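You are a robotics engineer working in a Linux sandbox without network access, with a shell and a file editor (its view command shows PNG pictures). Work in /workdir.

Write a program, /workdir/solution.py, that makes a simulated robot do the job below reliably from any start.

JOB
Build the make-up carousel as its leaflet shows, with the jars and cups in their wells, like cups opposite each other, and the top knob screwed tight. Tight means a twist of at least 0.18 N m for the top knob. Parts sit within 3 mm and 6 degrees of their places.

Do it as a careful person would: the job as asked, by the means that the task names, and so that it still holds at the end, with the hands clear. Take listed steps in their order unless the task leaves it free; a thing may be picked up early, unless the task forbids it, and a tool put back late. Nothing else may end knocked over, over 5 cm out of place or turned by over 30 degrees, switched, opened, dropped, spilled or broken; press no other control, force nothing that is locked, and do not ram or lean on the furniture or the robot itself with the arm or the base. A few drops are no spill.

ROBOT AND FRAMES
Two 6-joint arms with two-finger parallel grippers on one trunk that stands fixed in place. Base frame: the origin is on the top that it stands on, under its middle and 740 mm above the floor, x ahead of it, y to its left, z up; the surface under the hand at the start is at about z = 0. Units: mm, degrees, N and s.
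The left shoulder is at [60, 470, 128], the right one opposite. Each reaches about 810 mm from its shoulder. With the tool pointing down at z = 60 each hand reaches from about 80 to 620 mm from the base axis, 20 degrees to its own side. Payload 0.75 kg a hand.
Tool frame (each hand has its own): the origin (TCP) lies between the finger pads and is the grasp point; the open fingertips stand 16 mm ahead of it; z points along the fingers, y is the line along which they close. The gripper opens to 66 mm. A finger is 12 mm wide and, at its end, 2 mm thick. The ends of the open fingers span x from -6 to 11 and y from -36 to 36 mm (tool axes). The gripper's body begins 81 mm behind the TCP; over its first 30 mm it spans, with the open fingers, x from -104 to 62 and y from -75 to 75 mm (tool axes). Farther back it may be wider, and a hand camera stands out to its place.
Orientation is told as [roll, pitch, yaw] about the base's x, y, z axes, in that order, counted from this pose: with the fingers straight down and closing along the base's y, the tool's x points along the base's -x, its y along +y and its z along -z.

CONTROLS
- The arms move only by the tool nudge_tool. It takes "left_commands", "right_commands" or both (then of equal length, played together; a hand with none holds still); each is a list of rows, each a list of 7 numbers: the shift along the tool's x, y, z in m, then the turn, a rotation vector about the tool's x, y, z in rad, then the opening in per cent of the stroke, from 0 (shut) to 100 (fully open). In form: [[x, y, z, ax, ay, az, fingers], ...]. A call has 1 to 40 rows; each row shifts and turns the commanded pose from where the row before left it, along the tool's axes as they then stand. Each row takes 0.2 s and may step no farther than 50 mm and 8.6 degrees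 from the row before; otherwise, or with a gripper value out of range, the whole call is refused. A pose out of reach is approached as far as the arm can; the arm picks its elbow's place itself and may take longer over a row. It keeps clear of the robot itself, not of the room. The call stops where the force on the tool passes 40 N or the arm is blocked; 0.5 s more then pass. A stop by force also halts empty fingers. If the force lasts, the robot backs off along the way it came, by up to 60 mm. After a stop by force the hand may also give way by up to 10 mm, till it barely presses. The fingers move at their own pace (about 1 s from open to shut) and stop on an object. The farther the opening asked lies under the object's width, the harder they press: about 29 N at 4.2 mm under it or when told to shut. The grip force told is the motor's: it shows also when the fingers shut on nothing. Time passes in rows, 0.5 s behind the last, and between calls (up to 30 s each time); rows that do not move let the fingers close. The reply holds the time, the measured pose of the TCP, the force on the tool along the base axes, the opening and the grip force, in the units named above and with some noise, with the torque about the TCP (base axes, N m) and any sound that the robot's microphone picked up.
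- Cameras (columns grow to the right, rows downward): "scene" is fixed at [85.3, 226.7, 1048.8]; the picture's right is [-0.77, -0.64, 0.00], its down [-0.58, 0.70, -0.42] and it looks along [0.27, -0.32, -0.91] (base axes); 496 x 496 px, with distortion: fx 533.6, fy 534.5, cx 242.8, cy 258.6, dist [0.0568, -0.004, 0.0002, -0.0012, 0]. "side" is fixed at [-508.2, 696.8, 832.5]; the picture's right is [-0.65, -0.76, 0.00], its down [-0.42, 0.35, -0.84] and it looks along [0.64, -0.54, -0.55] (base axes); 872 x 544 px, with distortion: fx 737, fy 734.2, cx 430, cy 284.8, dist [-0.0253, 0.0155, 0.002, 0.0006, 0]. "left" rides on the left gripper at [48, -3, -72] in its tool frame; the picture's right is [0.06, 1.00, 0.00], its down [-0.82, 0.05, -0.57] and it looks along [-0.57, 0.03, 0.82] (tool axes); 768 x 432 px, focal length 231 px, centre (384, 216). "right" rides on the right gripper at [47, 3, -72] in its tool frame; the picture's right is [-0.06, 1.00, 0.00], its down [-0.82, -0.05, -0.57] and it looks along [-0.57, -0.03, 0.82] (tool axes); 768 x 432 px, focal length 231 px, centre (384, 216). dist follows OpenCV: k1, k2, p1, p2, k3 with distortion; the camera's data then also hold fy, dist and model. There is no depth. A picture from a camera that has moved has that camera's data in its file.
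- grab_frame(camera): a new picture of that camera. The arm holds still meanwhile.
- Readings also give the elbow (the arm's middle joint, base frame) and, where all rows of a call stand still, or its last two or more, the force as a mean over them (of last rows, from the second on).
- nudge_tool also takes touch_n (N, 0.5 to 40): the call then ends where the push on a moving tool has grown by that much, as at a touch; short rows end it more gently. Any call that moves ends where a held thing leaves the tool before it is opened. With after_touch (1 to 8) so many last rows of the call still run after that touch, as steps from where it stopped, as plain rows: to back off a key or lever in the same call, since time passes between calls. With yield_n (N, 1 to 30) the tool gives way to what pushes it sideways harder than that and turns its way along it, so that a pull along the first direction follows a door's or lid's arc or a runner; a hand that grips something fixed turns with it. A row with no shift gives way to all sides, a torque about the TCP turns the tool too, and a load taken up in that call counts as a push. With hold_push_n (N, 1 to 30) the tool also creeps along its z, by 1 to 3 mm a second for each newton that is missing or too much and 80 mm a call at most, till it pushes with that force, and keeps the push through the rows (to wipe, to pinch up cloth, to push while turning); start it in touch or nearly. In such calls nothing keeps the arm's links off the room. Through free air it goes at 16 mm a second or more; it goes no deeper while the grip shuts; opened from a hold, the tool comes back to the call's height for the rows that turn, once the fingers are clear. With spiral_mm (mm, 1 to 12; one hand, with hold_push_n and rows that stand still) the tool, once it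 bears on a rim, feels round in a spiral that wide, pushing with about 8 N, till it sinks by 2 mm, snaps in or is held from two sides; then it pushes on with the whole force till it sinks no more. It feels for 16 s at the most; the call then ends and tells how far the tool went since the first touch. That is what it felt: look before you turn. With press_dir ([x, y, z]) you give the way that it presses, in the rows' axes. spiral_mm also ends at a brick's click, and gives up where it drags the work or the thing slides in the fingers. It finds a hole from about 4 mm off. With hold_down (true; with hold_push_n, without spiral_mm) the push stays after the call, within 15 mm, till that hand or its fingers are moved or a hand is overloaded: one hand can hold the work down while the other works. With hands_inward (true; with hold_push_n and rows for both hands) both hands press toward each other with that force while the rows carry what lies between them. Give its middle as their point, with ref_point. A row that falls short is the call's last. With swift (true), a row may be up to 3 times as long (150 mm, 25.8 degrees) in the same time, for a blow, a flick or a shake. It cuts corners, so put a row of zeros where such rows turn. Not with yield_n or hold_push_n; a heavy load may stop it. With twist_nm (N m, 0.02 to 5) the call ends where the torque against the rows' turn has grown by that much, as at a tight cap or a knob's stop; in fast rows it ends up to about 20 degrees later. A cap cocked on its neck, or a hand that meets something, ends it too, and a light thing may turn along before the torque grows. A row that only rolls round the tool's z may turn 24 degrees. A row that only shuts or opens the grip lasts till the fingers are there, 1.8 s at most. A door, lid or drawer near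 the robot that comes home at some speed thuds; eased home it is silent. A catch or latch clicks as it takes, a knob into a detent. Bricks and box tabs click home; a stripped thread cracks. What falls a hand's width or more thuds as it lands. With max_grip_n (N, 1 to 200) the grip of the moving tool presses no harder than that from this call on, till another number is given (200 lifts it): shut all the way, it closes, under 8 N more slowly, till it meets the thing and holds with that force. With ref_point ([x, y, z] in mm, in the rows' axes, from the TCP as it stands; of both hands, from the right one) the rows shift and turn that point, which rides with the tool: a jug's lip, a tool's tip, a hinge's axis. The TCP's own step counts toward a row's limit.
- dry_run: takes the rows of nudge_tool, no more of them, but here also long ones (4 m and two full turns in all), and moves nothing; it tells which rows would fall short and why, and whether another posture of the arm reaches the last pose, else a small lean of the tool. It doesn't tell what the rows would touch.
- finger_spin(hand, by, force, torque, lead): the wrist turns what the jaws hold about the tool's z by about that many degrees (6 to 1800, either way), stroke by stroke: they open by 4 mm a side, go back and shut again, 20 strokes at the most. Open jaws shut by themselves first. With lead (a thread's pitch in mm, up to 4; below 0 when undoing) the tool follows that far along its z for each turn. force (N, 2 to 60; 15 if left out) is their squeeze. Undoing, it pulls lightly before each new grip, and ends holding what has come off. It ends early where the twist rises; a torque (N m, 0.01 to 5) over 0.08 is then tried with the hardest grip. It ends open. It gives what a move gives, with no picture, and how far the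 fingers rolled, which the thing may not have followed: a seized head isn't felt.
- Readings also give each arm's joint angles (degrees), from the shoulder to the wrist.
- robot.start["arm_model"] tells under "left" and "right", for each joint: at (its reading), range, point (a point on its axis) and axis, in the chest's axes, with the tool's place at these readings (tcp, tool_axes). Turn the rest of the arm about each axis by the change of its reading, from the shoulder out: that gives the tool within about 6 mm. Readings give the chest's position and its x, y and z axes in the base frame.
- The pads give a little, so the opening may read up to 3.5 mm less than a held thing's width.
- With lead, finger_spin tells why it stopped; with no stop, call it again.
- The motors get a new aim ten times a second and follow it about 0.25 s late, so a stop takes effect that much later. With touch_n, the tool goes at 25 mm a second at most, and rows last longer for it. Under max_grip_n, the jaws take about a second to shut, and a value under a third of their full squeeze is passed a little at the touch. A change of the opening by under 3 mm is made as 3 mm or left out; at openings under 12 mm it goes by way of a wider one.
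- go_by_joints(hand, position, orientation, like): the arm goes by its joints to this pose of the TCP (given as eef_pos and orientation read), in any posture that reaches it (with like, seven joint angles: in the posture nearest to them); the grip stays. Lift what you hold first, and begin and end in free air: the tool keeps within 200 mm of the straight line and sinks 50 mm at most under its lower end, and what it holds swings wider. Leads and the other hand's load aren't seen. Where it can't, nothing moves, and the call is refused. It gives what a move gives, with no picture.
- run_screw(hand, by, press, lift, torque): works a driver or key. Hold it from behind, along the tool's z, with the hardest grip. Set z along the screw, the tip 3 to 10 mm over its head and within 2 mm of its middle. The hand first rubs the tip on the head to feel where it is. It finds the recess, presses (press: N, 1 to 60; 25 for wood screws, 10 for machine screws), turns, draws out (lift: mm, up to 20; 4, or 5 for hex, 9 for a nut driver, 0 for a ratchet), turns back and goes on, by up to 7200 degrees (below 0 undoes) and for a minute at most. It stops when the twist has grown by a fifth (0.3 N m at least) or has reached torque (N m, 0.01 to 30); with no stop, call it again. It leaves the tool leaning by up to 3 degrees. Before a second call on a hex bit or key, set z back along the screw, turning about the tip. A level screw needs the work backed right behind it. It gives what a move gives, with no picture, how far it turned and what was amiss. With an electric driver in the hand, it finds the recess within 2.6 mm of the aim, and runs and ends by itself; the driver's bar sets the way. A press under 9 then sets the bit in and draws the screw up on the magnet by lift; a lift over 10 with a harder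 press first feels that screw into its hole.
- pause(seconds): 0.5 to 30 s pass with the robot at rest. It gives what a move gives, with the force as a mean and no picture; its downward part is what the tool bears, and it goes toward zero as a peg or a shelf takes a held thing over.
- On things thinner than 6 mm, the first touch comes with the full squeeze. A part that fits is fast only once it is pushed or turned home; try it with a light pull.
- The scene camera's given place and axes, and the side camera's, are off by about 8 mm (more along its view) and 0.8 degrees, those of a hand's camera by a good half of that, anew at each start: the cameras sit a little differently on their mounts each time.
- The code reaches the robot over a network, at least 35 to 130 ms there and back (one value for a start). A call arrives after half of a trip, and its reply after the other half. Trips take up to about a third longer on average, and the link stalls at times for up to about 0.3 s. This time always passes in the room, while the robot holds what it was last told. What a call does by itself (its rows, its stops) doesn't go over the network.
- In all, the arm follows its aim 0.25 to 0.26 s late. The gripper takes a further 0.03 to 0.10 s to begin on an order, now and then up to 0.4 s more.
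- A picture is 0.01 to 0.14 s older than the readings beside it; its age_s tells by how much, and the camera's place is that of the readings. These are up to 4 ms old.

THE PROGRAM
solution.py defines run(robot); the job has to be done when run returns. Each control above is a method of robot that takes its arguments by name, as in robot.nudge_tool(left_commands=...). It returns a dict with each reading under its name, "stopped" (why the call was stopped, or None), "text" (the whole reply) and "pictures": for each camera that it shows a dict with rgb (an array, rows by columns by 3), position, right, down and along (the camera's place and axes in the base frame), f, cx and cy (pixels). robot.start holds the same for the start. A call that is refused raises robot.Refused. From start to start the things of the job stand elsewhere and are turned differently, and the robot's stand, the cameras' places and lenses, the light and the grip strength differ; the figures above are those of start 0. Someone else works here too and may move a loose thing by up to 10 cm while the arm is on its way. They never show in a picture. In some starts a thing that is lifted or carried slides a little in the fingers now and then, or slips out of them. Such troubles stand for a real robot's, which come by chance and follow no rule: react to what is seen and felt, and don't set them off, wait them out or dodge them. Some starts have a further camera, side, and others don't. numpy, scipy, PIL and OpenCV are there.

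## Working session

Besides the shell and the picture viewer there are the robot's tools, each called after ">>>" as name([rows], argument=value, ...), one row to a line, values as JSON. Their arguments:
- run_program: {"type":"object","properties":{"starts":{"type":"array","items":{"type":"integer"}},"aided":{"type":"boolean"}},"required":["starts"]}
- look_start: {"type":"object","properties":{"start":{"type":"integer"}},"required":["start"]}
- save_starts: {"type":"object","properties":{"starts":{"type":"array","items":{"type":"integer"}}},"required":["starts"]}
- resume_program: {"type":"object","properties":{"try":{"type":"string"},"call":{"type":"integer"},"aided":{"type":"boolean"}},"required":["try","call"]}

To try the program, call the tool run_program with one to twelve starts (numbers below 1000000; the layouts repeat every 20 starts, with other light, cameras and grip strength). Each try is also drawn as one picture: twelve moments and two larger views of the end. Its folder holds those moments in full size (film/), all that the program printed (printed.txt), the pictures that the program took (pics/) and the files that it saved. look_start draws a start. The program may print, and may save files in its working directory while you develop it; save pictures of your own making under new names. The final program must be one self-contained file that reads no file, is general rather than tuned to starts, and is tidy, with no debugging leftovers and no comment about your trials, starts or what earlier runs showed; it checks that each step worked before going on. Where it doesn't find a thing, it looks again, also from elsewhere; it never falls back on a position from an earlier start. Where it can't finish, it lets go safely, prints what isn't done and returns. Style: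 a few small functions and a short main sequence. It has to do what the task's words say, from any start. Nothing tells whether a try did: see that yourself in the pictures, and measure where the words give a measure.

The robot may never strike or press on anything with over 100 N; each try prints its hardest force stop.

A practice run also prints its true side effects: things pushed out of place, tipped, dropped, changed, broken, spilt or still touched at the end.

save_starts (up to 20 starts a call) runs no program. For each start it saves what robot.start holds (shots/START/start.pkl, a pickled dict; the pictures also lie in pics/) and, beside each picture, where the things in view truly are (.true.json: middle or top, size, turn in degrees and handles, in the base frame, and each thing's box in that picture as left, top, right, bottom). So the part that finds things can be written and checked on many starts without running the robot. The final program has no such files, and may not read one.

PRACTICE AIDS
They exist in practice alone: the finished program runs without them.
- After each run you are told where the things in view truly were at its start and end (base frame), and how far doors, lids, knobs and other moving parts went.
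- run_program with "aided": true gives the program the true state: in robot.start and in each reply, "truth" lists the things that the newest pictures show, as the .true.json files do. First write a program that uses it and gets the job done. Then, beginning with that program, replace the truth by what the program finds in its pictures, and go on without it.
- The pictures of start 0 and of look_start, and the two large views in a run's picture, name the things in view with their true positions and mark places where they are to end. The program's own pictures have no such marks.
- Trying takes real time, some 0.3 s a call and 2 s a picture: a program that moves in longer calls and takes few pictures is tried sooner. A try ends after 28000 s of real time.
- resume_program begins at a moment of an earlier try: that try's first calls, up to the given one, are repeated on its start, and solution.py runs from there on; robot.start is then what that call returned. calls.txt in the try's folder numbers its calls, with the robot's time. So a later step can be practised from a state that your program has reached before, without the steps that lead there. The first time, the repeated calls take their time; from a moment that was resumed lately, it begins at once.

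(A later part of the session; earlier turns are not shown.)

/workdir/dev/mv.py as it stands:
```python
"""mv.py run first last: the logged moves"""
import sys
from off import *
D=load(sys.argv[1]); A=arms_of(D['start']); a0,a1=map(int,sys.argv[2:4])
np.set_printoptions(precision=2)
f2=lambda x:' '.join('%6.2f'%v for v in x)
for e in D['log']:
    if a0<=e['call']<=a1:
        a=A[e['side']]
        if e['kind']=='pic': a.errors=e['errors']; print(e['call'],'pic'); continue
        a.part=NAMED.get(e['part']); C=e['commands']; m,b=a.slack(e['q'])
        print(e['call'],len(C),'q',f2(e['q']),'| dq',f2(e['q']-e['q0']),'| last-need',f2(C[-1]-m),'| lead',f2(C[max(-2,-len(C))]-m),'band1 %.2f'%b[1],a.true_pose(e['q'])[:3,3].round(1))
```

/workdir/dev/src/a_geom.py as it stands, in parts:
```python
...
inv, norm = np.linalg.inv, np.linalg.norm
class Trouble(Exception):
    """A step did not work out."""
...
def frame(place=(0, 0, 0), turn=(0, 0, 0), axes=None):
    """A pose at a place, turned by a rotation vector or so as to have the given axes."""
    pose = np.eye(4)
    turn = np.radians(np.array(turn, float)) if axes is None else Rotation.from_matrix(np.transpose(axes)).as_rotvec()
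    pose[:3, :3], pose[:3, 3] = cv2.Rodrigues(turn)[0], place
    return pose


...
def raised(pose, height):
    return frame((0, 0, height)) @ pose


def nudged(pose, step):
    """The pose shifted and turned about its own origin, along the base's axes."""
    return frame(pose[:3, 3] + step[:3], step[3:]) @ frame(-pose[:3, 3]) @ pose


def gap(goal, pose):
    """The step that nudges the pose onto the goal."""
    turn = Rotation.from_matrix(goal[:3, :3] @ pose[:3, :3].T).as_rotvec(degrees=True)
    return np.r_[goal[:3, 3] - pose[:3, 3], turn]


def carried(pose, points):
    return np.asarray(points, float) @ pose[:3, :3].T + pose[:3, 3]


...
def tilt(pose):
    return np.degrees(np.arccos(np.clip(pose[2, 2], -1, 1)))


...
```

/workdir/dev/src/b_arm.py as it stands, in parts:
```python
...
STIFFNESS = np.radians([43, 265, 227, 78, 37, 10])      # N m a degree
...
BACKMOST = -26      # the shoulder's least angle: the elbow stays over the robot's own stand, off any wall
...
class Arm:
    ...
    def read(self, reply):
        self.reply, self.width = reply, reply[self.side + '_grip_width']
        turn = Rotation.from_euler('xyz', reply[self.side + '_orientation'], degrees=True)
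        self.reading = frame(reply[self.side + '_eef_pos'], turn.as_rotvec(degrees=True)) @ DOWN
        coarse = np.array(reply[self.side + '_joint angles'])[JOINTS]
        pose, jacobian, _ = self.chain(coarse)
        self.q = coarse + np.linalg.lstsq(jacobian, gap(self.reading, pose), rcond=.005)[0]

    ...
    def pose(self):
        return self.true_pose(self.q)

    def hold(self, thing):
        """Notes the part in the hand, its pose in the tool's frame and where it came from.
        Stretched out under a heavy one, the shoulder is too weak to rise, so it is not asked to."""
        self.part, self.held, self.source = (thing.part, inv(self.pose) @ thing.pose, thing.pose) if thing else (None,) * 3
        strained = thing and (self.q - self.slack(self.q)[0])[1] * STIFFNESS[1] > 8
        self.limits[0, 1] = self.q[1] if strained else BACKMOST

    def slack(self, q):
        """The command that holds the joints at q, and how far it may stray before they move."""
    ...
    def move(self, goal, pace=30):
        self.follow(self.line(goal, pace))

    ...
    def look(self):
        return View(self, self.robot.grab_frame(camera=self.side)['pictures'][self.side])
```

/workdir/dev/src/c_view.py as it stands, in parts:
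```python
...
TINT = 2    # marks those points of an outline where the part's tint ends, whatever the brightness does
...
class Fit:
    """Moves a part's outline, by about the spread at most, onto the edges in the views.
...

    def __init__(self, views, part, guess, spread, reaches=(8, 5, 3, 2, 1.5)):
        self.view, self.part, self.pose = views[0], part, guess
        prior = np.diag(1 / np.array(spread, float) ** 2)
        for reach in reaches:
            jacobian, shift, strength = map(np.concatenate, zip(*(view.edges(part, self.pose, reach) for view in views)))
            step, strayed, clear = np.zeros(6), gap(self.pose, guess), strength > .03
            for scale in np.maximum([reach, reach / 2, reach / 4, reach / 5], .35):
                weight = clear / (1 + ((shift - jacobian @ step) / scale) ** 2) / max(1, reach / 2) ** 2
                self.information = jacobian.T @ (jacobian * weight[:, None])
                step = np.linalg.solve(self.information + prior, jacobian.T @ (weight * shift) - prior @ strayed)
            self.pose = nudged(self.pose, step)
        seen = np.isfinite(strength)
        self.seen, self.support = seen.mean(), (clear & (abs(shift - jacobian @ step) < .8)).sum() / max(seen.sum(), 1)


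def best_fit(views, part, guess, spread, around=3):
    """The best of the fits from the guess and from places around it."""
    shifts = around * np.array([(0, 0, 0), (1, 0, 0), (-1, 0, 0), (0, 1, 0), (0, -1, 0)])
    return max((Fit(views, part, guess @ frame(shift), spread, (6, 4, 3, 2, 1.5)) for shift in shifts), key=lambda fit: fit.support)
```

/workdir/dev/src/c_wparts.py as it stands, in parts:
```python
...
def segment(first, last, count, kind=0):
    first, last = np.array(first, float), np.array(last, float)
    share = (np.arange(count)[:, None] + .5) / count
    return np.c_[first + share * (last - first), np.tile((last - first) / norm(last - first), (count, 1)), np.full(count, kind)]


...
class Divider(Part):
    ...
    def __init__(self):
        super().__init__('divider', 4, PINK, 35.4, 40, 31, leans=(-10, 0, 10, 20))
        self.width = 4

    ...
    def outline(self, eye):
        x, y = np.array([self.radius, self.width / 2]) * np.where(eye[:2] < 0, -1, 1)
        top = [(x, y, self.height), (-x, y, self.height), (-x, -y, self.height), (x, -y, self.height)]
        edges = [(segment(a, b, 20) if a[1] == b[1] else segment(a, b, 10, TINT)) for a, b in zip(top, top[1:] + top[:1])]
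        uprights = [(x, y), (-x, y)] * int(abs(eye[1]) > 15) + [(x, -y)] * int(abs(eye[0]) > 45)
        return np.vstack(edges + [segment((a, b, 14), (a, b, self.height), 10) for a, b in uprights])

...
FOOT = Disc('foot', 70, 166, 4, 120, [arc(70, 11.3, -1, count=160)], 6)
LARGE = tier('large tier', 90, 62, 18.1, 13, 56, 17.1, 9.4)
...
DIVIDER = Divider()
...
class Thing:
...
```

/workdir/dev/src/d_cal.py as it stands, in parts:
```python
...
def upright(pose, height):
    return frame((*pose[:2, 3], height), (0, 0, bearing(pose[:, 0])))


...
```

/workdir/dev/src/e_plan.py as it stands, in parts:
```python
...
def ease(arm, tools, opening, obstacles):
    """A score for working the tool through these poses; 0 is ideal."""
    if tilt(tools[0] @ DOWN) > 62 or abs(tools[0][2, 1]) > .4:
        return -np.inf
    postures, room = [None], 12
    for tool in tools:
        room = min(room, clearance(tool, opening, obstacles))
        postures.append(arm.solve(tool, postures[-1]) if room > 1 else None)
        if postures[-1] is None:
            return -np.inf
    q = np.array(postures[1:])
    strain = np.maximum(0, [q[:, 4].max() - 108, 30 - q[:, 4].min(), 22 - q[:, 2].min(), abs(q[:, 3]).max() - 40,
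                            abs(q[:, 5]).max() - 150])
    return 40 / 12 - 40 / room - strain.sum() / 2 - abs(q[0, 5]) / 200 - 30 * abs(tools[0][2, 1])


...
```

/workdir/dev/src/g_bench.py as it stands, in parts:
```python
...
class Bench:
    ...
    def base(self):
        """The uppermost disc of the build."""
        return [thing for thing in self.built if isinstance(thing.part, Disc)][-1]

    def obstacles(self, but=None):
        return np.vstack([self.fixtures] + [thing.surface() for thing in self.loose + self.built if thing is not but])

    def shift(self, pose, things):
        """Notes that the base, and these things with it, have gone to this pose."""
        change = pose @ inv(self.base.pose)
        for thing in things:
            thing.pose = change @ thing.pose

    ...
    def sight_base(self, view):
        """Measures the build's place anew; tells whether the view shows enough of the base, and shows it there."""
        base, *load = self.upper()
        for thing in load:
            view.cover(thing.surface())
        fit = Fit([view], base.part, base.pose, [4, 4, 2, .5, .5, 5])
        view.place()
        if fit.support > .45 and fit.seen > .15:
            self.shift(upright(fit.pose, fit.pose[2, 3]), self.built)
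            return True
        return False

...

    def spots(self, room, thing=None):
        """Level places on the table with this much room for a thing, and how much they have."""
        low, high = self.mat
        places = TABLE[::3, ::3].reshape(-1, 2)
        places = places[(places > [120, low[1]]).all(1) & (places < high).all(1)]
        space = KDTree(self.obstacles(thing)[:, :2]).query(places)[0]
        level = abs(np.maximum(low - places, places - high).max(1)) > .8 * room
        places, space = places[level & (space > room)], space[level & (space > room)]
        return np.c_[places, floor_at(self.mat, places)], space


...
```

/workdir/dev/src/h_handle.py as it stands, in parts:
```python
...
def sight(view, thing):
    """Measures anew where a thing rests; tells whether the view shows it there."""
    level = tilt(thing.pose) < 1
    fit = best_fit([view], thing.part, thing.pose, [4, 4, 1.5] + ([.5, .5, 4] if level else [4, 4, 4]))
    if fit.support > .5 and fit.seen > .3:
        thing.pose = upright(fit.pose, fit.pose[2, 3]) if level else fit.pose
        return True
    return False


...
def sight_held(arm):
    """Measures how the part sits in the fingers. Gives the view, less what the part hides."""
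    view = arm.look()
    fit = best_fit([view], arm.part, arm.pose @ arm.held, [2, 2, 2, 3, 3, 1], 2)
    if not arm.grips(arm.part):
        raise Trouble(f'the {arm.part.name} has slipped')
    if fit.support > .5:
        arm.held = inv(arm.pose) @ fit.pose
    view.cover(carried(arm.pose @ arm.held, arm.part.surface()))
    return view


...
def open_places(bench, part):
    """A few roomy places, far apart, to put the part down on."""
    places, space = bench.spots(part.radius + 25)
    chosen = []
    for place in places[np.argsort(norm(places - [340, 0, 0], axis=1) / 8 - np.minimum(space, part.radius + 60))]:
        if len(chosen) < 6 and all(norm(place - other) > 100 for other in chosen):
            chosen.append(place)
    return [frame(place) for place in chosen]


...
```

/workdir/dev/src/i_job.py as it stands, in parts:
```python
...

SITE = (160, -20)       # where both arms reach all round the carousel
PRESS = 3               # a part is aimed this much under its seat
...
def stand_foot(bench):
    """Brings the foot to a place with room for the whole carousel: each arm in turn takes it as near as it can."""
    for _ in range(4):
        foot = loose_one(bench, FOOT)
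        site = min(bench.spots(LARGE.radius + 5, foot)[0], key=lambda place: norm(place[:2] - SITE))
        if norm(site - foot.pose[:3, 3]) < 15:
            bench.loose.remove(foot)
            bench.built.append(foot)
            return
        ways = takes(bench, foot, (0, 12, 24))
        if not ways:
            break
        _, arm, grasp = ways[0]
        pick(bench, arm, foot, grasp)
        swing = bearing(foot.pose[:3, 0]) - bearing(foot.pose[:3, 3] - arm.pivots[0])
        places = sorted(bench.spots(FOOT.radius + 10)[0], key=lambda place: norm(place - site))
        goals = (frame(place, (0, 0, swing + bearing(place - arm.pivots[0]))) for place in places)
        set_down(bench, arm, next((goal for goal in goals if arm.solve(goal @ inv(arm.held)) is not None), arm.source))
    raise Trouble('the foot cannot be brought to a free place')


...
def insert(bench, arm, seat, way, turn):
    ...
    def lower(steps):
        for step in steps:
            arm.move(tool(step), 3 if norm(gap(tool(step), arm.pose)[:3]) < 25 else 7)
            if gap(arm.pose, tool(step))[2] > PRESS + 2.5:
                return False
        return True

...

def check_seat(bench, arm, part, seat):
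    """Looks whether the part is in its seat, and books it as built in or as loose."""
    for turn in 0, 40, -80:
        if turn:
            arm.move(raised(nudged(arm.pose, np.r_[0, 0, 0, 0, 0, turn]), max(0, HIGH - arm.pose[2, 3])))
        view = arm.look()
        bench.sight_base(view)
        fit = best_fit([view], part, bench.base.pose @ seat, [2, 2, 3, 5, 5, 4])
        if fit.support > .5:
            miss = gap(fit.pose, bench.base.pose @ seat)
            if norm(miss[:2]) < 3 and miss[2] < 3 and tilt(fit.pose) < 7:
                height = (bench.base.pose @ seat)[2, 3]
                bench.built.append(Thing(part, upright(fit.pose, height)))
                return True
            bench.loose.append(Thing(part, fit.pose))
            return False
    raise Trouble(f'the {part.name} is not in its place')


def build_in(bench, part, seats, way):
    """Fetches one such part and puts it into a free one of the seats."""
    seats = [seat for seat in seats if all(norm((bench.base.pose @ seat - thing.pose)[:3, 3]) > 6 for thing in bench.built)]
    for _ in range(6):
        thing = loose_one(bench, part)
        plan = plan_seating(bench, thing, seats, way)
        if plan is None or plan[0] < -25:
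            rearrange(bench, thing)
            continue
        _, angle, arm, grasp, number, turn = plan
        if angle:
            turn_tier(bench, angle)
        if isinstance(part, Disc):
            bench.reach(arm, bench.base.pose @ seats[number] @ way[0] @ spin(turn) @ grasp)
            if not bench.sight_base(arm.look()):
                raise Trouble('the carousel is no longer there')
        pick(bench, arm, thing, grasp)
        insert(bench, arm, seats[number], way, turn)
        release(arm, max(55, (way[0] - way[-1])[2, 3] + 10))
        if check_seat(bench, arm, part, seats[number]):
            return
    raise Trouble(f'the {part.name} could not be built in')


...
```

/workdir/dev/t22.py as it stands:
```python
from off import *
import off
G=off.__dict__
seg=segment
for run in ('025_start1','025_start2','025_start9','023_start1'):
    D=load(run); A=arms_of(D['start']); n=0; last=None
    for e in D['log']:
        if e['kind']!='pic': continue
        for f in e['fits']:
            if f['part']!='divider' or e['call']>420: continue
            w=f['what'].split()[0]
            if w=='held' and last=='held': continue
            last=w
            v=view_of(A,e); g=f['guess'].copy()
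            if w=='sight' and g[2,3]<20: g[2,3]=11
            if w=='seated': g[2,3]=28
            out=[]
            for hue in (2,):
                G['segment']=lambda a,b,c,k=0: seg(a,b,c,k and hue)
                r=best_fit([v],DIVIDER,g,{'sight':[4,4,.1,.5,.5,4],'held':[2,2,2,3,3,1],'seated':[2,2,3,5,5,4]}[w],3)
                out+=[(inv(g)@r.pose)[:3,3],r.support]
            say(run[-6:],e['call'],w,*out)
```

View /tmp/m.png

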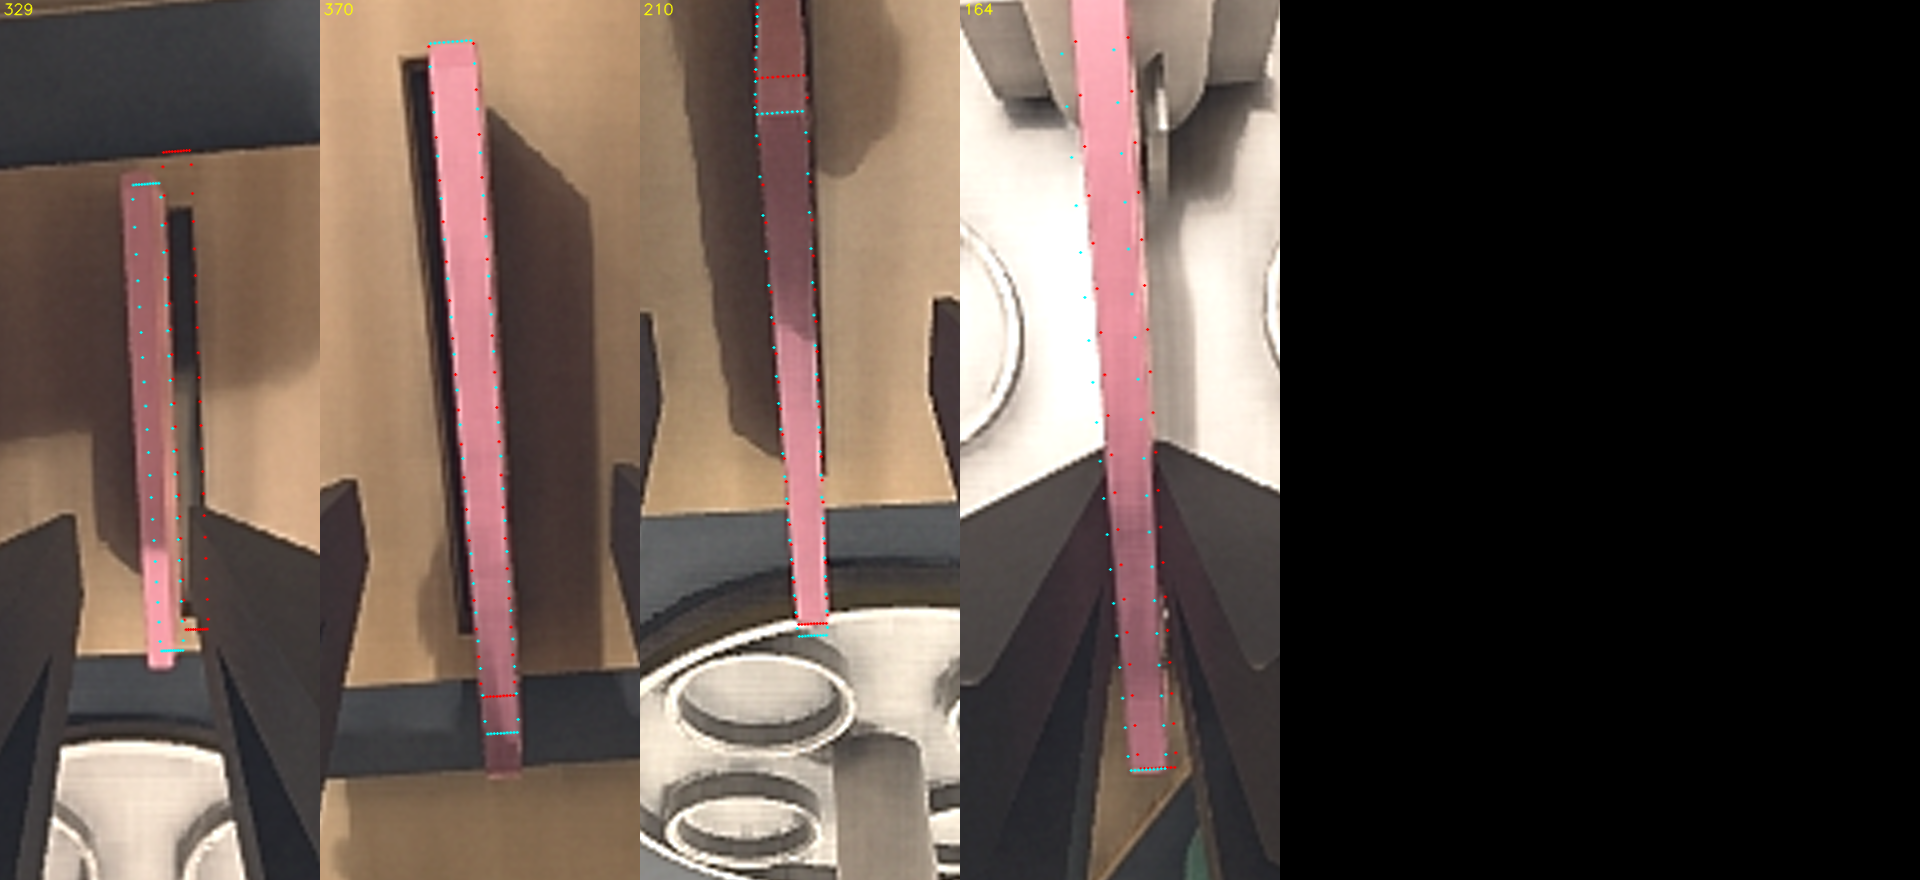

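```bash
cd /workdir/dev; python - <<'E'
def sub(f,a,b):
    s=open(f).read(); assert s.count(a)==1,(f,a); open(f,'w').write(s.replace(a,b))
def between(f,a,b,new):
    s=open(f).read(); i=s.index(a); j=s.index(b,i) if b else len(s); open(f,'w').write(s[:i]+new+s[j:])
f='src/c_wparts.py'
between(f,"        top = [(x, y, self.height)","        return np.vstack(edges + [segment((a, b, 14)","""        top, aside, beyond = self.height, int(abs(eye[1]) > 15), int(abs(eye[0]) > 42)
        edges = [segment((x, b, top), (-x, b, top), 20) for b in (y, -y)]
        edges += [segment((a, y, top), (a, -y, top), 3 if aside else 10, 0 if a == x and beyond else TINT) for a in (x, -x)]
        uprights = [(x, y), (-x, y)] * aside + [(x, -y)] * beyond
""")
sub(f,"(a, b, self.height), 10) for a, b in uprights","(a, b, top), 10) for a, b in uprights")
f='src/c_view.py'
between(f,"def best_fit",None,'''def best_fit(views, part, guess, spread, ways=((3, 0, 0), (0, 3, 0))):
    """The best of the fits from the guess and from places to both sides of it."""
    guesses = [guess] + [frame(np.multiply(way, side)) @ guess for way in ways for side in (1, -1)]
    return max((Fit(views, part, guess, spread, (6, 4, 3, 2, 1.5)) for guess in guesses), key=lambda fit: fit.support)
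''')
f='src/b_arm.py'
sub(f,"""        strained = thing and (self.q - self.slack(self.q)[0])[1] * STIFFNESS[1] > 8
        self.limits[0, 1] = self.q[1] if strained else BACKMOST
""","""        self.limits[0, 1] = BACKMOST
        if thing:
            self.held[1, 3] -= carried(self.held, (0, 0, self.part.grip))[1]     # the fingers centre it
            if (self.q - self.slack(self.q)[0])[1] * STIFFNESS[1] > 8:
                self.limits[0, 1] = self.q[1]
""")
f='src/h_handle.py'
sub(f,"""    fit = best_fit([view], thing.part, thing.pose, [4, 4, 1.5] + ([.5, .5, 4] if level else [4, 4, 4]))
""","""    spread = [4, 4, .1 if thing.part is DIVIDER else 1.5] + ([.5, .5, 4] if level else [4, 4, 4])
    fit = best_fit([view], thing.part, thing.pose, spread)
""")
sub(f,"[2, 2, 2, 3, 3, 1], 2)","[2, 2, 2, 3, 3, 1], [3 * arm.pose[:3, 0], 4 * arm.pose[:3, 2]])")
sub(f,"bench.spots(part.radius + 25)","bench.spots(part, part.radius + 25)")
f='src/g_bench.py'
sub(f,"""    def spots(self, room, thing=None):
        \"\"\"Level places on the table with this much room for a thing, and how much they have.\"\"\"""","""    def spots(self, part, room, but=None):
        \"\"\"Places where the part stands level with this much room round its middle, and how much they have.\"\"\"""")
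sub(f,"self.obstacles(thing)[:, :2]","self.obstacles(but)[:, :2]")
sub(f,"> .8 * room","> part.radius + 8")
sub(f,"[4, 4, 2, .5, .5, 5])","[4, 4, .6, .3, .3, 5])")
sub(f,"self.shift(upright(fit.pose, fit.pose[2, 3]), self.built)","self.shift(upright(fit.pose, base.pose[2, 3]), self.built)")
f='src/e_plan.py'
sub(f,"22 - q[:, 2].min(),","(48 - q[:, 2].min()) * .7,")
f='src/i_job.py'
sub(f,"SITE = (160, -20) ","SITE = (160, 3)   ")
sub(f,"bench.spots(LARGE.radius + 5, foot)","bench.spots(FOOT, LARGE.radius + 5, foot)")
sub(f,"bench.spots(FOOT.radius + 10)","bench.spots(FOOT, FOOT.radius + 10)")
sub(f,"            bench.built.append(foot)\n","            bench.built.append(Thing(FOOT, upright(foot.pose, site[2])))\n")
sub(f,"> PRESS + 2.5:","> PRESS + np.clip(way[0][2, 3] / 4, 2.7, 4):")
between(f,"def check_seat","def build_in",'''def check_seat(bench, arm, part, seat):
    """Looks from two sides whether the part is in its seat, and books it as built in or as loose."""
    views = [arm.look()]
    if not isinstance(part, Disc):
        bench.sight_base(views[0])
    goal = bench.base.pose @ seat
    for turn in 35, -70:
        arm.move(raised(nudged(arm.pose, np.r_[0, 0, 0, 0, 0, turn]), max(0, 170 - arm.pose[2, 3])))
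        views.append(arm.look())
        fit = best_fit(views, part, goal, [2, 2, 3, 5, 5, 4])
        miss = gap(fit.pose, goal)
        if fit.support > .5 and norm(miss[:2]) < 3 and miss[2] < 3 and tilt(fit.pose) < 6:
            bench.built.append(Thing(part, upright(fit.pose, goal[2, 3])))
            return True
    if fit.support < .5:
        raise Trouble(f'the {part.name} is not in its place')
    bench.loose.append(Thing(part, fit.pose))
    return False


''')
E
sed -i "s/\[w\],3)/[w],*([[3*A[e['side']].pose[:3,0],4*A[e['side']].pose[:3,2]]]*(w=='held')))/" t22.py; python t22.py | grep -v seated | awk '{printf "%s | ", $0; if (NR%2==0) print ""}' | head -18; python dry.py 'plan,turn,!!' 2 16 | cut -c1-200 | tr '\n' '|'
```

```text
start1 180 sight [-0.2 -0.5 0.0] 0.85 | start1 183 sight [0.2 -0.3 0.0] 0.77 | 
start1 190 held [0.2 0.1 -4.3] 0.96 | start1 252 sight [-0.4 -0.6 0.0] 0.85 | 
start1 255 sight [0.4 -0.0 0.0] 0.73 | start1 263 held [-0.7 0.0 -4.2] 0.93 | 
start1 329 sight [-3.7 4.4 0.0] 0.92 | start1 367 sight [1.7 -0.5 0.0] 0.88 | 
start1 370 sight [-2.0 0.1 0.0] 0.78 | start1 377 held [-2.4 0.2 0.3] 0.86 | 
start1 407 sight [-0.2 -0.8 0.0] 0.62 | start1 410 sight [0.4 -0.1 0.0] 0.75 | 
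start1 418 held [-0.4 -0.8 -4.0] 0.97 | start2 188 sight [0.7 -1.0 0.0] 0.70 | 
start2 192 sight [0.3 0.0 0.0] 0.78 | start2 199 held [3.4 0.5 -0.7] 0.92 | 
start2 267 sight [3.0 -0.3 0.0] 0.78 | start2 305 sight [0.1 -0.9 0.0] 0.55 | 
start2 308 sight [0.3 -0.4 0.0] 0.62 | start2 315 held [3.4 0.4 -0.8] 1.00 | 
start2 360 sight [-2.0 0.5 -0.0] 0.73 | start2 398 sight [-1.5 -1.2 0.0] 0.68 | 
start2 401 sight [0.4 -0.5 -0.0] 0.88 | start2 408 held [2.4 -0.2 -0.2] 0.86 | 
start9 182 sight [-1.0 0.4 0.0] 0.83 | start9 185 sight [-1.0 -0.4 0.0] 1.00 | 
start9 192 held [-1.5 -0.1 -2.9] 0.93 | start9 207 sight [0.2 -0.3 -0.0] 0.91 | 
start9 210 sight [-2.6 0.2 -0.0] 0.87 | start9 217 held [0.1 -0.6 0.1] 1.00 | 
start9 249 sight [-0.8 -0.3 0.0] 1.00 | start9 252 sight [-1.0 0.0 -0.0] 1.00 | 
start9 259 held [-1.3 0.2 -2.5] 1.00 | start9 288 sight [-0.1 -0.7 0.0] 0.98 | 
start9 291 sight [-0.1 -0.3 -0.0] 0.98 | start9 298 held [-0.3 0.1 -0.7] 1.00 | 
== layout 2| plan bearing ring -1.05 0 cpu 1.12| plan large tier -7.63 0 cpu 0.22| plan divider -2.84 0 cpu 0.36| plan divider -6.48 0 cpu 0.64| plan divider -7.04 -90 cpu 0.91| turn -90| plan divider -7.30 -90 cpu 0.58| turn -90| plan powder jar -7.20 0 cpu 8.40| plan powder jar -6.89 0 cpu 4.21| plan powder jar -10.74 90 cpu 3.04| turn 90| plan powder jar None None cpu 0.01|!! 531#318 rearrange powder jar [230.0 389.2 16.3] 91.42| plan powder jar None None cpu 0.01|!! 573#338 rearrange powder jar [359.9 134.6 24.4] 90.00| plan powder jar -10.90 90 cpu 2.09| turn 90| plan spacer sleeve -12.57 0 cpu 0.67| plan small tier -1.76 0 cpu 0.23| plan tall cup -2.22 0 cpu 1.16| plan tall cup -1.74 0 cpu 1.11| plan low cup -2.66 0 cpu 1.08| plan low cup -2.35 0 cpu 1.03| plan collar -6.64 0 cpu 1.18| plan top knob -3.85 0 cpu 0.24|The carousel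 is built and its knob is tight.|SUMMARY t 1011.6000000000745 cpu 70 steps 20|531#318 rearrange powder jar [230.0 389.2 16.3] 91.42|573#338 rearrange powder jar [359.9 134.6 24.4] 90.00||dry 70 s {'insert divider': (np.float64(0.7), array([136., -50.,  61.]))}|== layout 16| plan bearing ring -2.38 0 cpu 0.55| plan large tier -7.71 0 cpu 0.21| plan divider -3.21 0 cpu 0.48| plan divider -7.05 -45 cpu 0.75| turn -45| plan divider -7.15 -90 cpu 0.86| turn -90| plan divider -7.41 -90 cpu 0.56| turn -90| plan powder jar -6.95 0 cpu 4.69| plan powder jar -6.89 0 cpu 4.08| plan powder jar -10.77 90 cpu 2.97| turn 90| plan powder jar -10.65 90 cpu 2.02| turn 90| plan spacer sleeve -10.25 0 cpu 1.13| plan small tier -1.71 0 cpu 0.22| plan tall cup -2.08 0 cpu 1.02| plan tall cup -1.65 0 cpu 1.03| plan low cup -2.66 0 cpu 0.91| plan low cup -4.57 0 cpu 0.95| plan collar -6.43 0 cpu 1.43| plan top knob None None cpu 0.04|!! 899#1133 rearrange top knob [270.1 6.6 8.0] 0.00| plan top knob -1.13 0 cpu 0.30|The carousel is built and its knob is tight.|SUMMARY t 999.0000000000717 cpu 130 steps 20|899#1133 rearrange top knob [270.1 6.6 8.0] 0.00||dry 60 s {}|
```

```bash
cd /workdir/dev; python - <<'E'
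def sub(f,a,b):
    s=open(f).read(); assert s.count(a)==1,(f,a); open(f,'w').write(s.replace(a,b))
def between(f,a,b,new):
    s=open(f).read(); i=s.index(a); j=s.index(b,i) if b else len(s); open(f,'w').write(s[:i]+new+s[j:])
f='src/c_view.py'
sub(f,"""reaches=(8, 5, 3, 2, 1.5)):
        self.view, self.part, self.pose = views[0], part, guess
""","""reaches=(8, 5, 3, 2, 1.5), start=(0, 0, 0)):
        self.view, self.part, self.pose = views[0], part, frame(start) @ guess
""")
between(f,"def best_fit",None,'''def best_fit(views, part, guess, spread, ways=((3, 0, 0), (0, 3, 0))):
    """The best of the fits that start at the guess and to both sides of it."""
    starts = [np.zeros(3), *ways, *np.negative(ways)]
    fits = [Fit(views, part, guess, spread, (6, 4, 3, 2, 1.5), start) for start in starts]
    return max(fits, key=lambda fit: fit.support - .01 * norm(gap(fit.pose, guess)[:3]))
''')
E
python t22.py | grep -v seated | awk '{printf "%s | ", $0; if (NR%2==0) print ""}' | head -18; awk '/STEP 19/,/SUMM/' ../runs/025_start9/printed.txt | grep -v "^\.\.\." | cut -c1-100 | tr '\n' '|'; python mv.py 025_start9 1048 1066
```

```text
start1 180 sight [-0.3 -0.5 0.0] 0.85 | start1 183 sight [0.2 -0.3 0.0] 0.77 | 
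start1 190 held [1.0 -0.0 -0.7] 0.93 | start1 252 sight [-0.4 -0.6 0.0] 0.83 | 
start1 255 sight [0.4 -0.0 0.0] 0.73 | start1 263 held [1.8 0.4 -0.6] 0.92 | 
start1 329 sight [-1.6 -1.8 0.0] 0.88 | start1 367 sight [1.7 -0.5 0.0] 0.88 | 
start1 370 sight [-1.9 0.1 0.0] 0.78 | start1 377 held [-0.1 0.3 0.5] 0.89 | 
start1 407 sight [-0.2 -0.8 0.0] 0.62 | start1 410 sight [0.4 -0.1 0.0] 0.75 | 
start1 418 held [0.3 -0.5 -0.4] 0.93 | start2 188 sight [0.7 -1.0 0.0] 0.68 | 
start2 192 sight [0.3 0.0 0.0] 0.78 | start2 199 held [1.9 0.5 -0.5] 0.92 | 
start2 267 sight [3.0 -0.3 0.0] 0.78 | start2 305 sight [0.1 -0.8 0.0] 0.48 | 
start2 308 sight [0.3 -0.4 0.0] 0.62 | start2 315 held [2.0 0.4 -0.6] 1.00 | 
start2 360 sight [-2.0 0.5 -0.0] 0.73 | start2 398 sight [-1.5 -1.2 0.0] 0.68 | 
start2 401 sight [0.4 -0.5 -0.0] 0.88 | start2 408 held [1.1 -0.2 -0.0] 0.86 | 
start9 182 sight [-0.2 0.4 -0.0] 0.85 | start9 185 sight [-1.0 -0.4 0.0] 1.00 | 
start9 192 held [-0.6 -0.0 0.2] 0.89 | start9 207 sight [0.2 -0.3 -0.0] 0.91 | 
start9 210 sight [-2.6 0.2 -0.0] 0.87 | start9 217 held [0.1 -0.6 0.1] 1.00 | 
start9 249 sight [-0.8 -0.3 0.0] 1.00 | start9 252 sight [-1.0 0.0 -0.0] 1.00 | 
start9 259 held [0.2 0.1 -0.3] 0.96 | start9 288 sight [-0.1 -0.7 0.0] 0.98 | 
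start9 291 sight [-0.1 -0.3 -0.0] 0.98 | start9 298 held [-0.3 0.1 -0.7] 1.00 | 
STEP 19  call 811 t 1583.20|   base #818 [0.2 -1.1 -0.3 0.1 0.1 0.1] 0.83 0.33|   sight #819 [-0.0 -0.3 -0.7 0.1 0.0 0.0] 0.95 1.00|   settle 1 [0.3 1.0 -2.1]|   grip 28.50 19.20| stroke 0.64 179.04|   sight #836 [-0.6 0.3 -0.5 0.0 0.0 0.0] 0.96 1.00|   settle 8 [0.5 -0.5 5.0]|   grip 29.00 19.30| stroke 0.62 178.50|   sight #860 [0.3 -0.0 -0.4 0.1 -0.0 0.0] 0.90 1.00|   settle 2 [0.7 -0.2 2.7]|   grip 29.00 19.60| stroke 0.77 178.05|   sight #878 [0.0 -0.0 -0.6 0.0 -0.1 -0.0] 0.89 1.00|   settle 2 [0.6 0.0 -1.5]|   grip 29.00 19.70| stroke 0.48 177.46|   sight #896 [-0.1 0.4 -0.6 0.1 -0.0 0.0] 0.94 1.00|   settle 5 [0.2 0.8 4.3]|   grip 28.50 20.50| stroke 0.51 176.81|   sight #917 [-1.3 0.7 -0.8 0.0 0.1 -0.0] 0.97 1.00|   settle 4 [0.6 0.8 2.2]|   grip 29.00 20.30| stroke 0.67 175.97|   sight #937 [-0.4 0.8 -0.4 0.0 -0.0 0.0] 0.94 1.00|   settle 4 [-0.4 0.6 3.6]|   grip 29.20 21.10| stroke 0.68 175.56|   sight #957 [-1.2 0.7 -0.5 0.0 0.0 0.0] 0.91 1.00|   settle 2 [1.0 -0.1 -0.8]|   grip 28.20 19.90| stroke 0.77 175.07|   sight #975 [0.5 0.1 -0.7 0.0 -0.0 0.0] 0.92 1.00|   settle 2 [0.5 -0.3 1.2]|   grip 29.00 20.10| stroke 0.72 174.40|   sight #993 [-0.3 0.2 -0.4 0.1 0.1 0.0] 0.96 1.00|   settle 2 [0.5 -0.4 2.5]|   grip 28.50 20.00| stroke 0.55 174.01|   sight #1011 [0.1 0.4 -0.6 0.0 0.0 0.0] 0.94 1.00|   settle 2 [0.3 -0.3 -1.7]|   grip 29.00 19.90| stroke 0.64 173.39|   sight #1029 [0.1 0.0 -0.7 0.1 0.1 0.0] 0.96 1.00|   settle 2 [0.5 -0.0 0.5]|   grip 28.20 20.10| stroke 0.63 172.74|   sight #1047 [0.1 0.3 -0.6 0.0 0.0 0.0] 0.94 1.00|   settle 5 [-0.1 -0.5 3.9]|   grip 29.20 20.20| stroke 2.00 172.10|   base #1066 [-3.3 3.6 0.1 0.1 0.1 -3.7] 0.76 0.39|   sight #1066 [3.0 -3.8 -0.3 0.1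 0.0 0.0] 0.95 1.00|The carousel is built and its knob is tight.||||SUMMARY t 2072.8 cpu 100 steps 20|1049 46 q  77.37  29.46  57.45   4.22  93.39  21.92 | dq  -0.13  -0.13   0.16  -0.03  -0.30 164.03 | last-need  -0.06  -0.07   0.49   0.21  -0.10   0.24 | lead  -0.06  -0.15   0.60   0.23  -0.14   0.40 band1 0.78 [154.7 -19.  176.9]
1050 8 q  77.41  29.43  57.24   4.40  94.11  21.92 | dq   0.04  -0.04  -0.21   0.19   0.72   0.01 | last-need   0.01  -0.04   0.70   0.02  -0.37   0.23 | lead   0.11  -0.04   0.70   0.02  -0.19   0.23 band1 0.78 [153.3 -17.4 178.4]
1051 8 q  77.41  29.37  57.48   4.35  94.03  22.11 | dq  -0.01  -0.05   0.24  -0.05  -0.07   0.18 | last-need  -0.07   0.02   0.46   0.07  -0.20   0.05 | lead  -0.17   0.02   0.46   0.07  -0.38   0.05 band1 0.78 [153.4 -16.8 177.6]
1052 8 q  77.41  29.34  57.25   4.40  93.64  22.00 | dq   0.01  -0.03  -0.24   0.05  -0.39  -0.11 | last-need  -0.06   0.05   0.70   0.02  -0.20   0.16 | lead   0.04   0.05   0.70   0.02  -0.38   0.16 band1 0.78 [153.6 -18.9 179.1]
1054 7 q  77.40  29.33  57.62   4.35  93.40  22.06 | dq   0.02  -0.01   0.01  -0.09   0.03   0.02 | last-need  -0.07   0.02   0.01   0.04   0.09   0.04 | lead  -0.07   0.02   0.01   0.04   0.09   0.04 band1 0.78 [153.8 -18.5 177.2]
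1055 5 q  77.44  29.36  57.61   4.29  93.39   8.06 | dq   0.03   0.03  -0.01  -0.05  -0.01 -14.00 | last-need  -0.08   0.73   0.56  -0.08   0.12  -0.94 | lead  -0.08   0.73   0.56  -0.08   0.12  -0.94 band1 0.78 [153.7 -18.6 177. ]
1056 3 q  77.46  29.38  57.60   4.24  93.50   3.88 | dq   0.02   0.02  -0.02  -0.05   0.11  -4.18 | last-need  -0.10   0.71   0.57  -0.03   0.01  -0.76 | lead  -0.10   0.71   0.57  -0.03   0.01  -0.76 band1 0.78 [153.6 -18.3 176.9]
1057 3 q  77.46  29.34  57.78   4.20  93.39  -0.74 | dq  -0.00  -0.04   0.18  -0.05  -0.10  -4.62 | last-need  -0.10   0.75   0.39   0.02   0.11  -0.14 | lead  -0.10   0.75   0.39   0.02   0.11  -0.14 band1 0.78 [153.7 -18.  176.3]
1058 3 q  77.39  29.35  57.78   4.37  93.43  -4.02 | dq  -0.07   0.02   0.00   0.18   0.04  -3.27 | last-need  -0.03   0.74   0.39  -0.16   0.07  -0.87 | lead  -0.03   0.74   0.39  -0.16   0.07  -0.87 band1 0.78 [153.7 -17.9 176.2]
1059 3 q  77.44  29.37  57.76   4.26  93.48  -7.47 | dq   0.05   0.02  -0.02  -0.11   0.05  -3.46 | last-need  -0.08   0.72   0.40  -0.04   0.02  -1.41 | lead  -0.08   0.72   0.40  -0.04   0.02  -1.41 band1 0.78 [153.6 -17.8 176.1]
1060 3 q  77.39  29.40  57.73   4.36  93.52 -11.53 | dq  -0.05   0.03  -0.04   0.10   0.04  -4.06 | last-need  -0.03   0.70   0.44  -0.15  -0.01  -1.35 | lead  -0.03   0.70   0.44  -0.15  -0.01  -1.35 band1 0.78 [153.7 -17.8 176.1]
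1061 3 q  77.44  29.39  57.75   4.27  93.55 -15.19 | dq   0.05  -0.01   0.03  -0.09   0.04  -3.66 | last-need  -0.08   0.70   0.41  -0.05  -0.05  -1.69 | lead  -0.08   0.70   0.41  -0.05  -0.05  -1.69 band1 0.78 [153.5 -17.6 176. ]
1062 3 q  77.44  29.56  57.48   4.25  93.85 -18.88 | dq  -0.00   0.17  -0.28  -0.02   0.29  -3.69 | last-need  -0.08   0.54   0.69  -0.03  -0.34  -2.00 | lead  -0.08   0.54   0.69  -0.03  -0.34  -2.00 band1 0.78 [153.6 -17.6 176. ]
1063 3 q  77.40  29.59  57.42   4.34  93.91 -19.01 | dq  -0.04   0.04  -0.05   0.09   0.06  -0.13 | last-need  -0.04  -0.25   0.22  -0.05  -0.39   0.18 | lead  -0.04  -0.25   0.22  -0.05  -0.39   0.18 band1 0.78 [153.6 -17.6 176. ]
1064 7 q  77.42  29.54  57.26   4.25  94.09 -18.98 | dq   0.02  -0.06  -0.16  -0.09   0.18   0.03 | last-need  -0.07   0.06   0.18   0.04  -0.06   0.02 | lead  -0.07   0.06   0.18   0.04  -0.06   0.02 band1 0.78 [153.7 -17.4 177.3]
1065 8 q  77.37  30.74  46.27   4.19 103.75 -19.04 | dq  -0.06   1.20 -10.99  -0.06   9.66  -0.06 | last-need   0.00   0.57  -0.67   0.00   0.38   0.09 | lead  -0.00   1.36  -1.05  -0.00   0.56   0.09 band1 0.78 [154.3 -15.2 223.7]
1066 pic
```

```bash
cd /workdir/dev; sed -i 's/PINK, 35.4, 40/PINK, 35.7, 40/' src/c_wparts.py; sed -i "s/4,4,.1,/4,4,.2,/" t22.py; sed -i 's/4, 4, .1 if/4, 4, .2 if/' src/h_handle.py;  python t22.py | grep sight | awk '{printf "%s | ", $0; if (NR%3==0) print ""}' | head -18; grep -n "^TIGHT" src/i_job.py
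```

```text
start1 180 sight [-0.1 -0.5 0.0] 0.95 | start1 183 sight [0.2 -0.3 -0.1] 0.75 | start1 252 sight [-0.2 -0.6 0.0] 1.00 | 
start1 255 sight [0.4 -0.0 -0.1] 0.73 | start1 329 sight [-3.4 4.4 0.0] 0.92 | start1 367 sight [1.3 -0.5 0.0] 0.93 | 
start1 370 sight [-0.4 0.1 0.0] 0.78 | start1 407 sight [0.1 -0.8 0.0] 0.75 | start1 410 sight [0.4 -0.1 -0.1] 0.75 | 
start2 188 sight [0.4 -1.0 0.0] 0.75 | start2 192 sight [0.2 0.0 -0.1] 0.75 | start2 267 sight [3.4 -0.3 0.1] 0.95 | 
start2 305 sight [0.3 -0.8 0.0] 0.65 | start2 308 sight [0.2 -0.4 -0.1] 0.62 | start2 360 sight [-1.6 0.5 0.0] 0.72 | 
start2 398 sight [-1.1 -1.2 0.0] 0.65 | start2 401 sight [2.2 -0.5 0.1] 0.83 | start9 182 sight [-0.7 0.4 0.0] 0.98 | 
start9 185 sight [-1.0 -0.4 -0.1] 1.00 | start9 207 sight [0.8 -0.3 -0.0] 0.86 | start9 210 sight [-2.5 0.2 -0.0] 0.86 | 
start9 249 sight [-0.7 -0.3 -0.0] 1.00 | start9 252 sight [-0.8 0.0 -0.1] 0.83 | start9 288 sight [-0.2 -0.7 -0.0] 1.00 | 
start9 291 sight [-0.2 -0.3 -0.1] 0.88 | start1 153 sight [-0.5 0.0 0.0] 0.98 | start1 156 sight [0.1 -0.1 -0.1] 0.75 | 
start1 176 sight [0.1 -0.5 0.0] 0.85 | start1 179 sight [-0.7 0.3 -0.0] 0.87 | start1 198 sight [-0.4 0.0 0.0] 0.90 | 
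start1 201 sight [-0.9 -0.2 -0.1] 0.70 | start1 220 sight [-1.0 0.6 -0.0] 0.92 | start1 223 sight [-0.7 -0.3 -0.1] 0.83 | 
start1 244 sight [1.6 -0.1 0.0] 0.93 | start1 249 sight [-0.5 -0.3 0.1] 0.98 | start1 269 sight [-0.7 -0.0 -0.0] 0.87 | 
start1 272 sight [-0.6 0.0 -0.1] 0.85 | start1 327 sight [0.5 -0.5 -0.0] 1.00 | start1 331 sight [0.0 -0.1 -0.1] 0.92 | 
start1 402 sight [-1.2 -0.5 -0.0] 0.80 | 7:TIGHT = 2               # degrees by which the wrist trails its command at a twist of 0.27 N m
```

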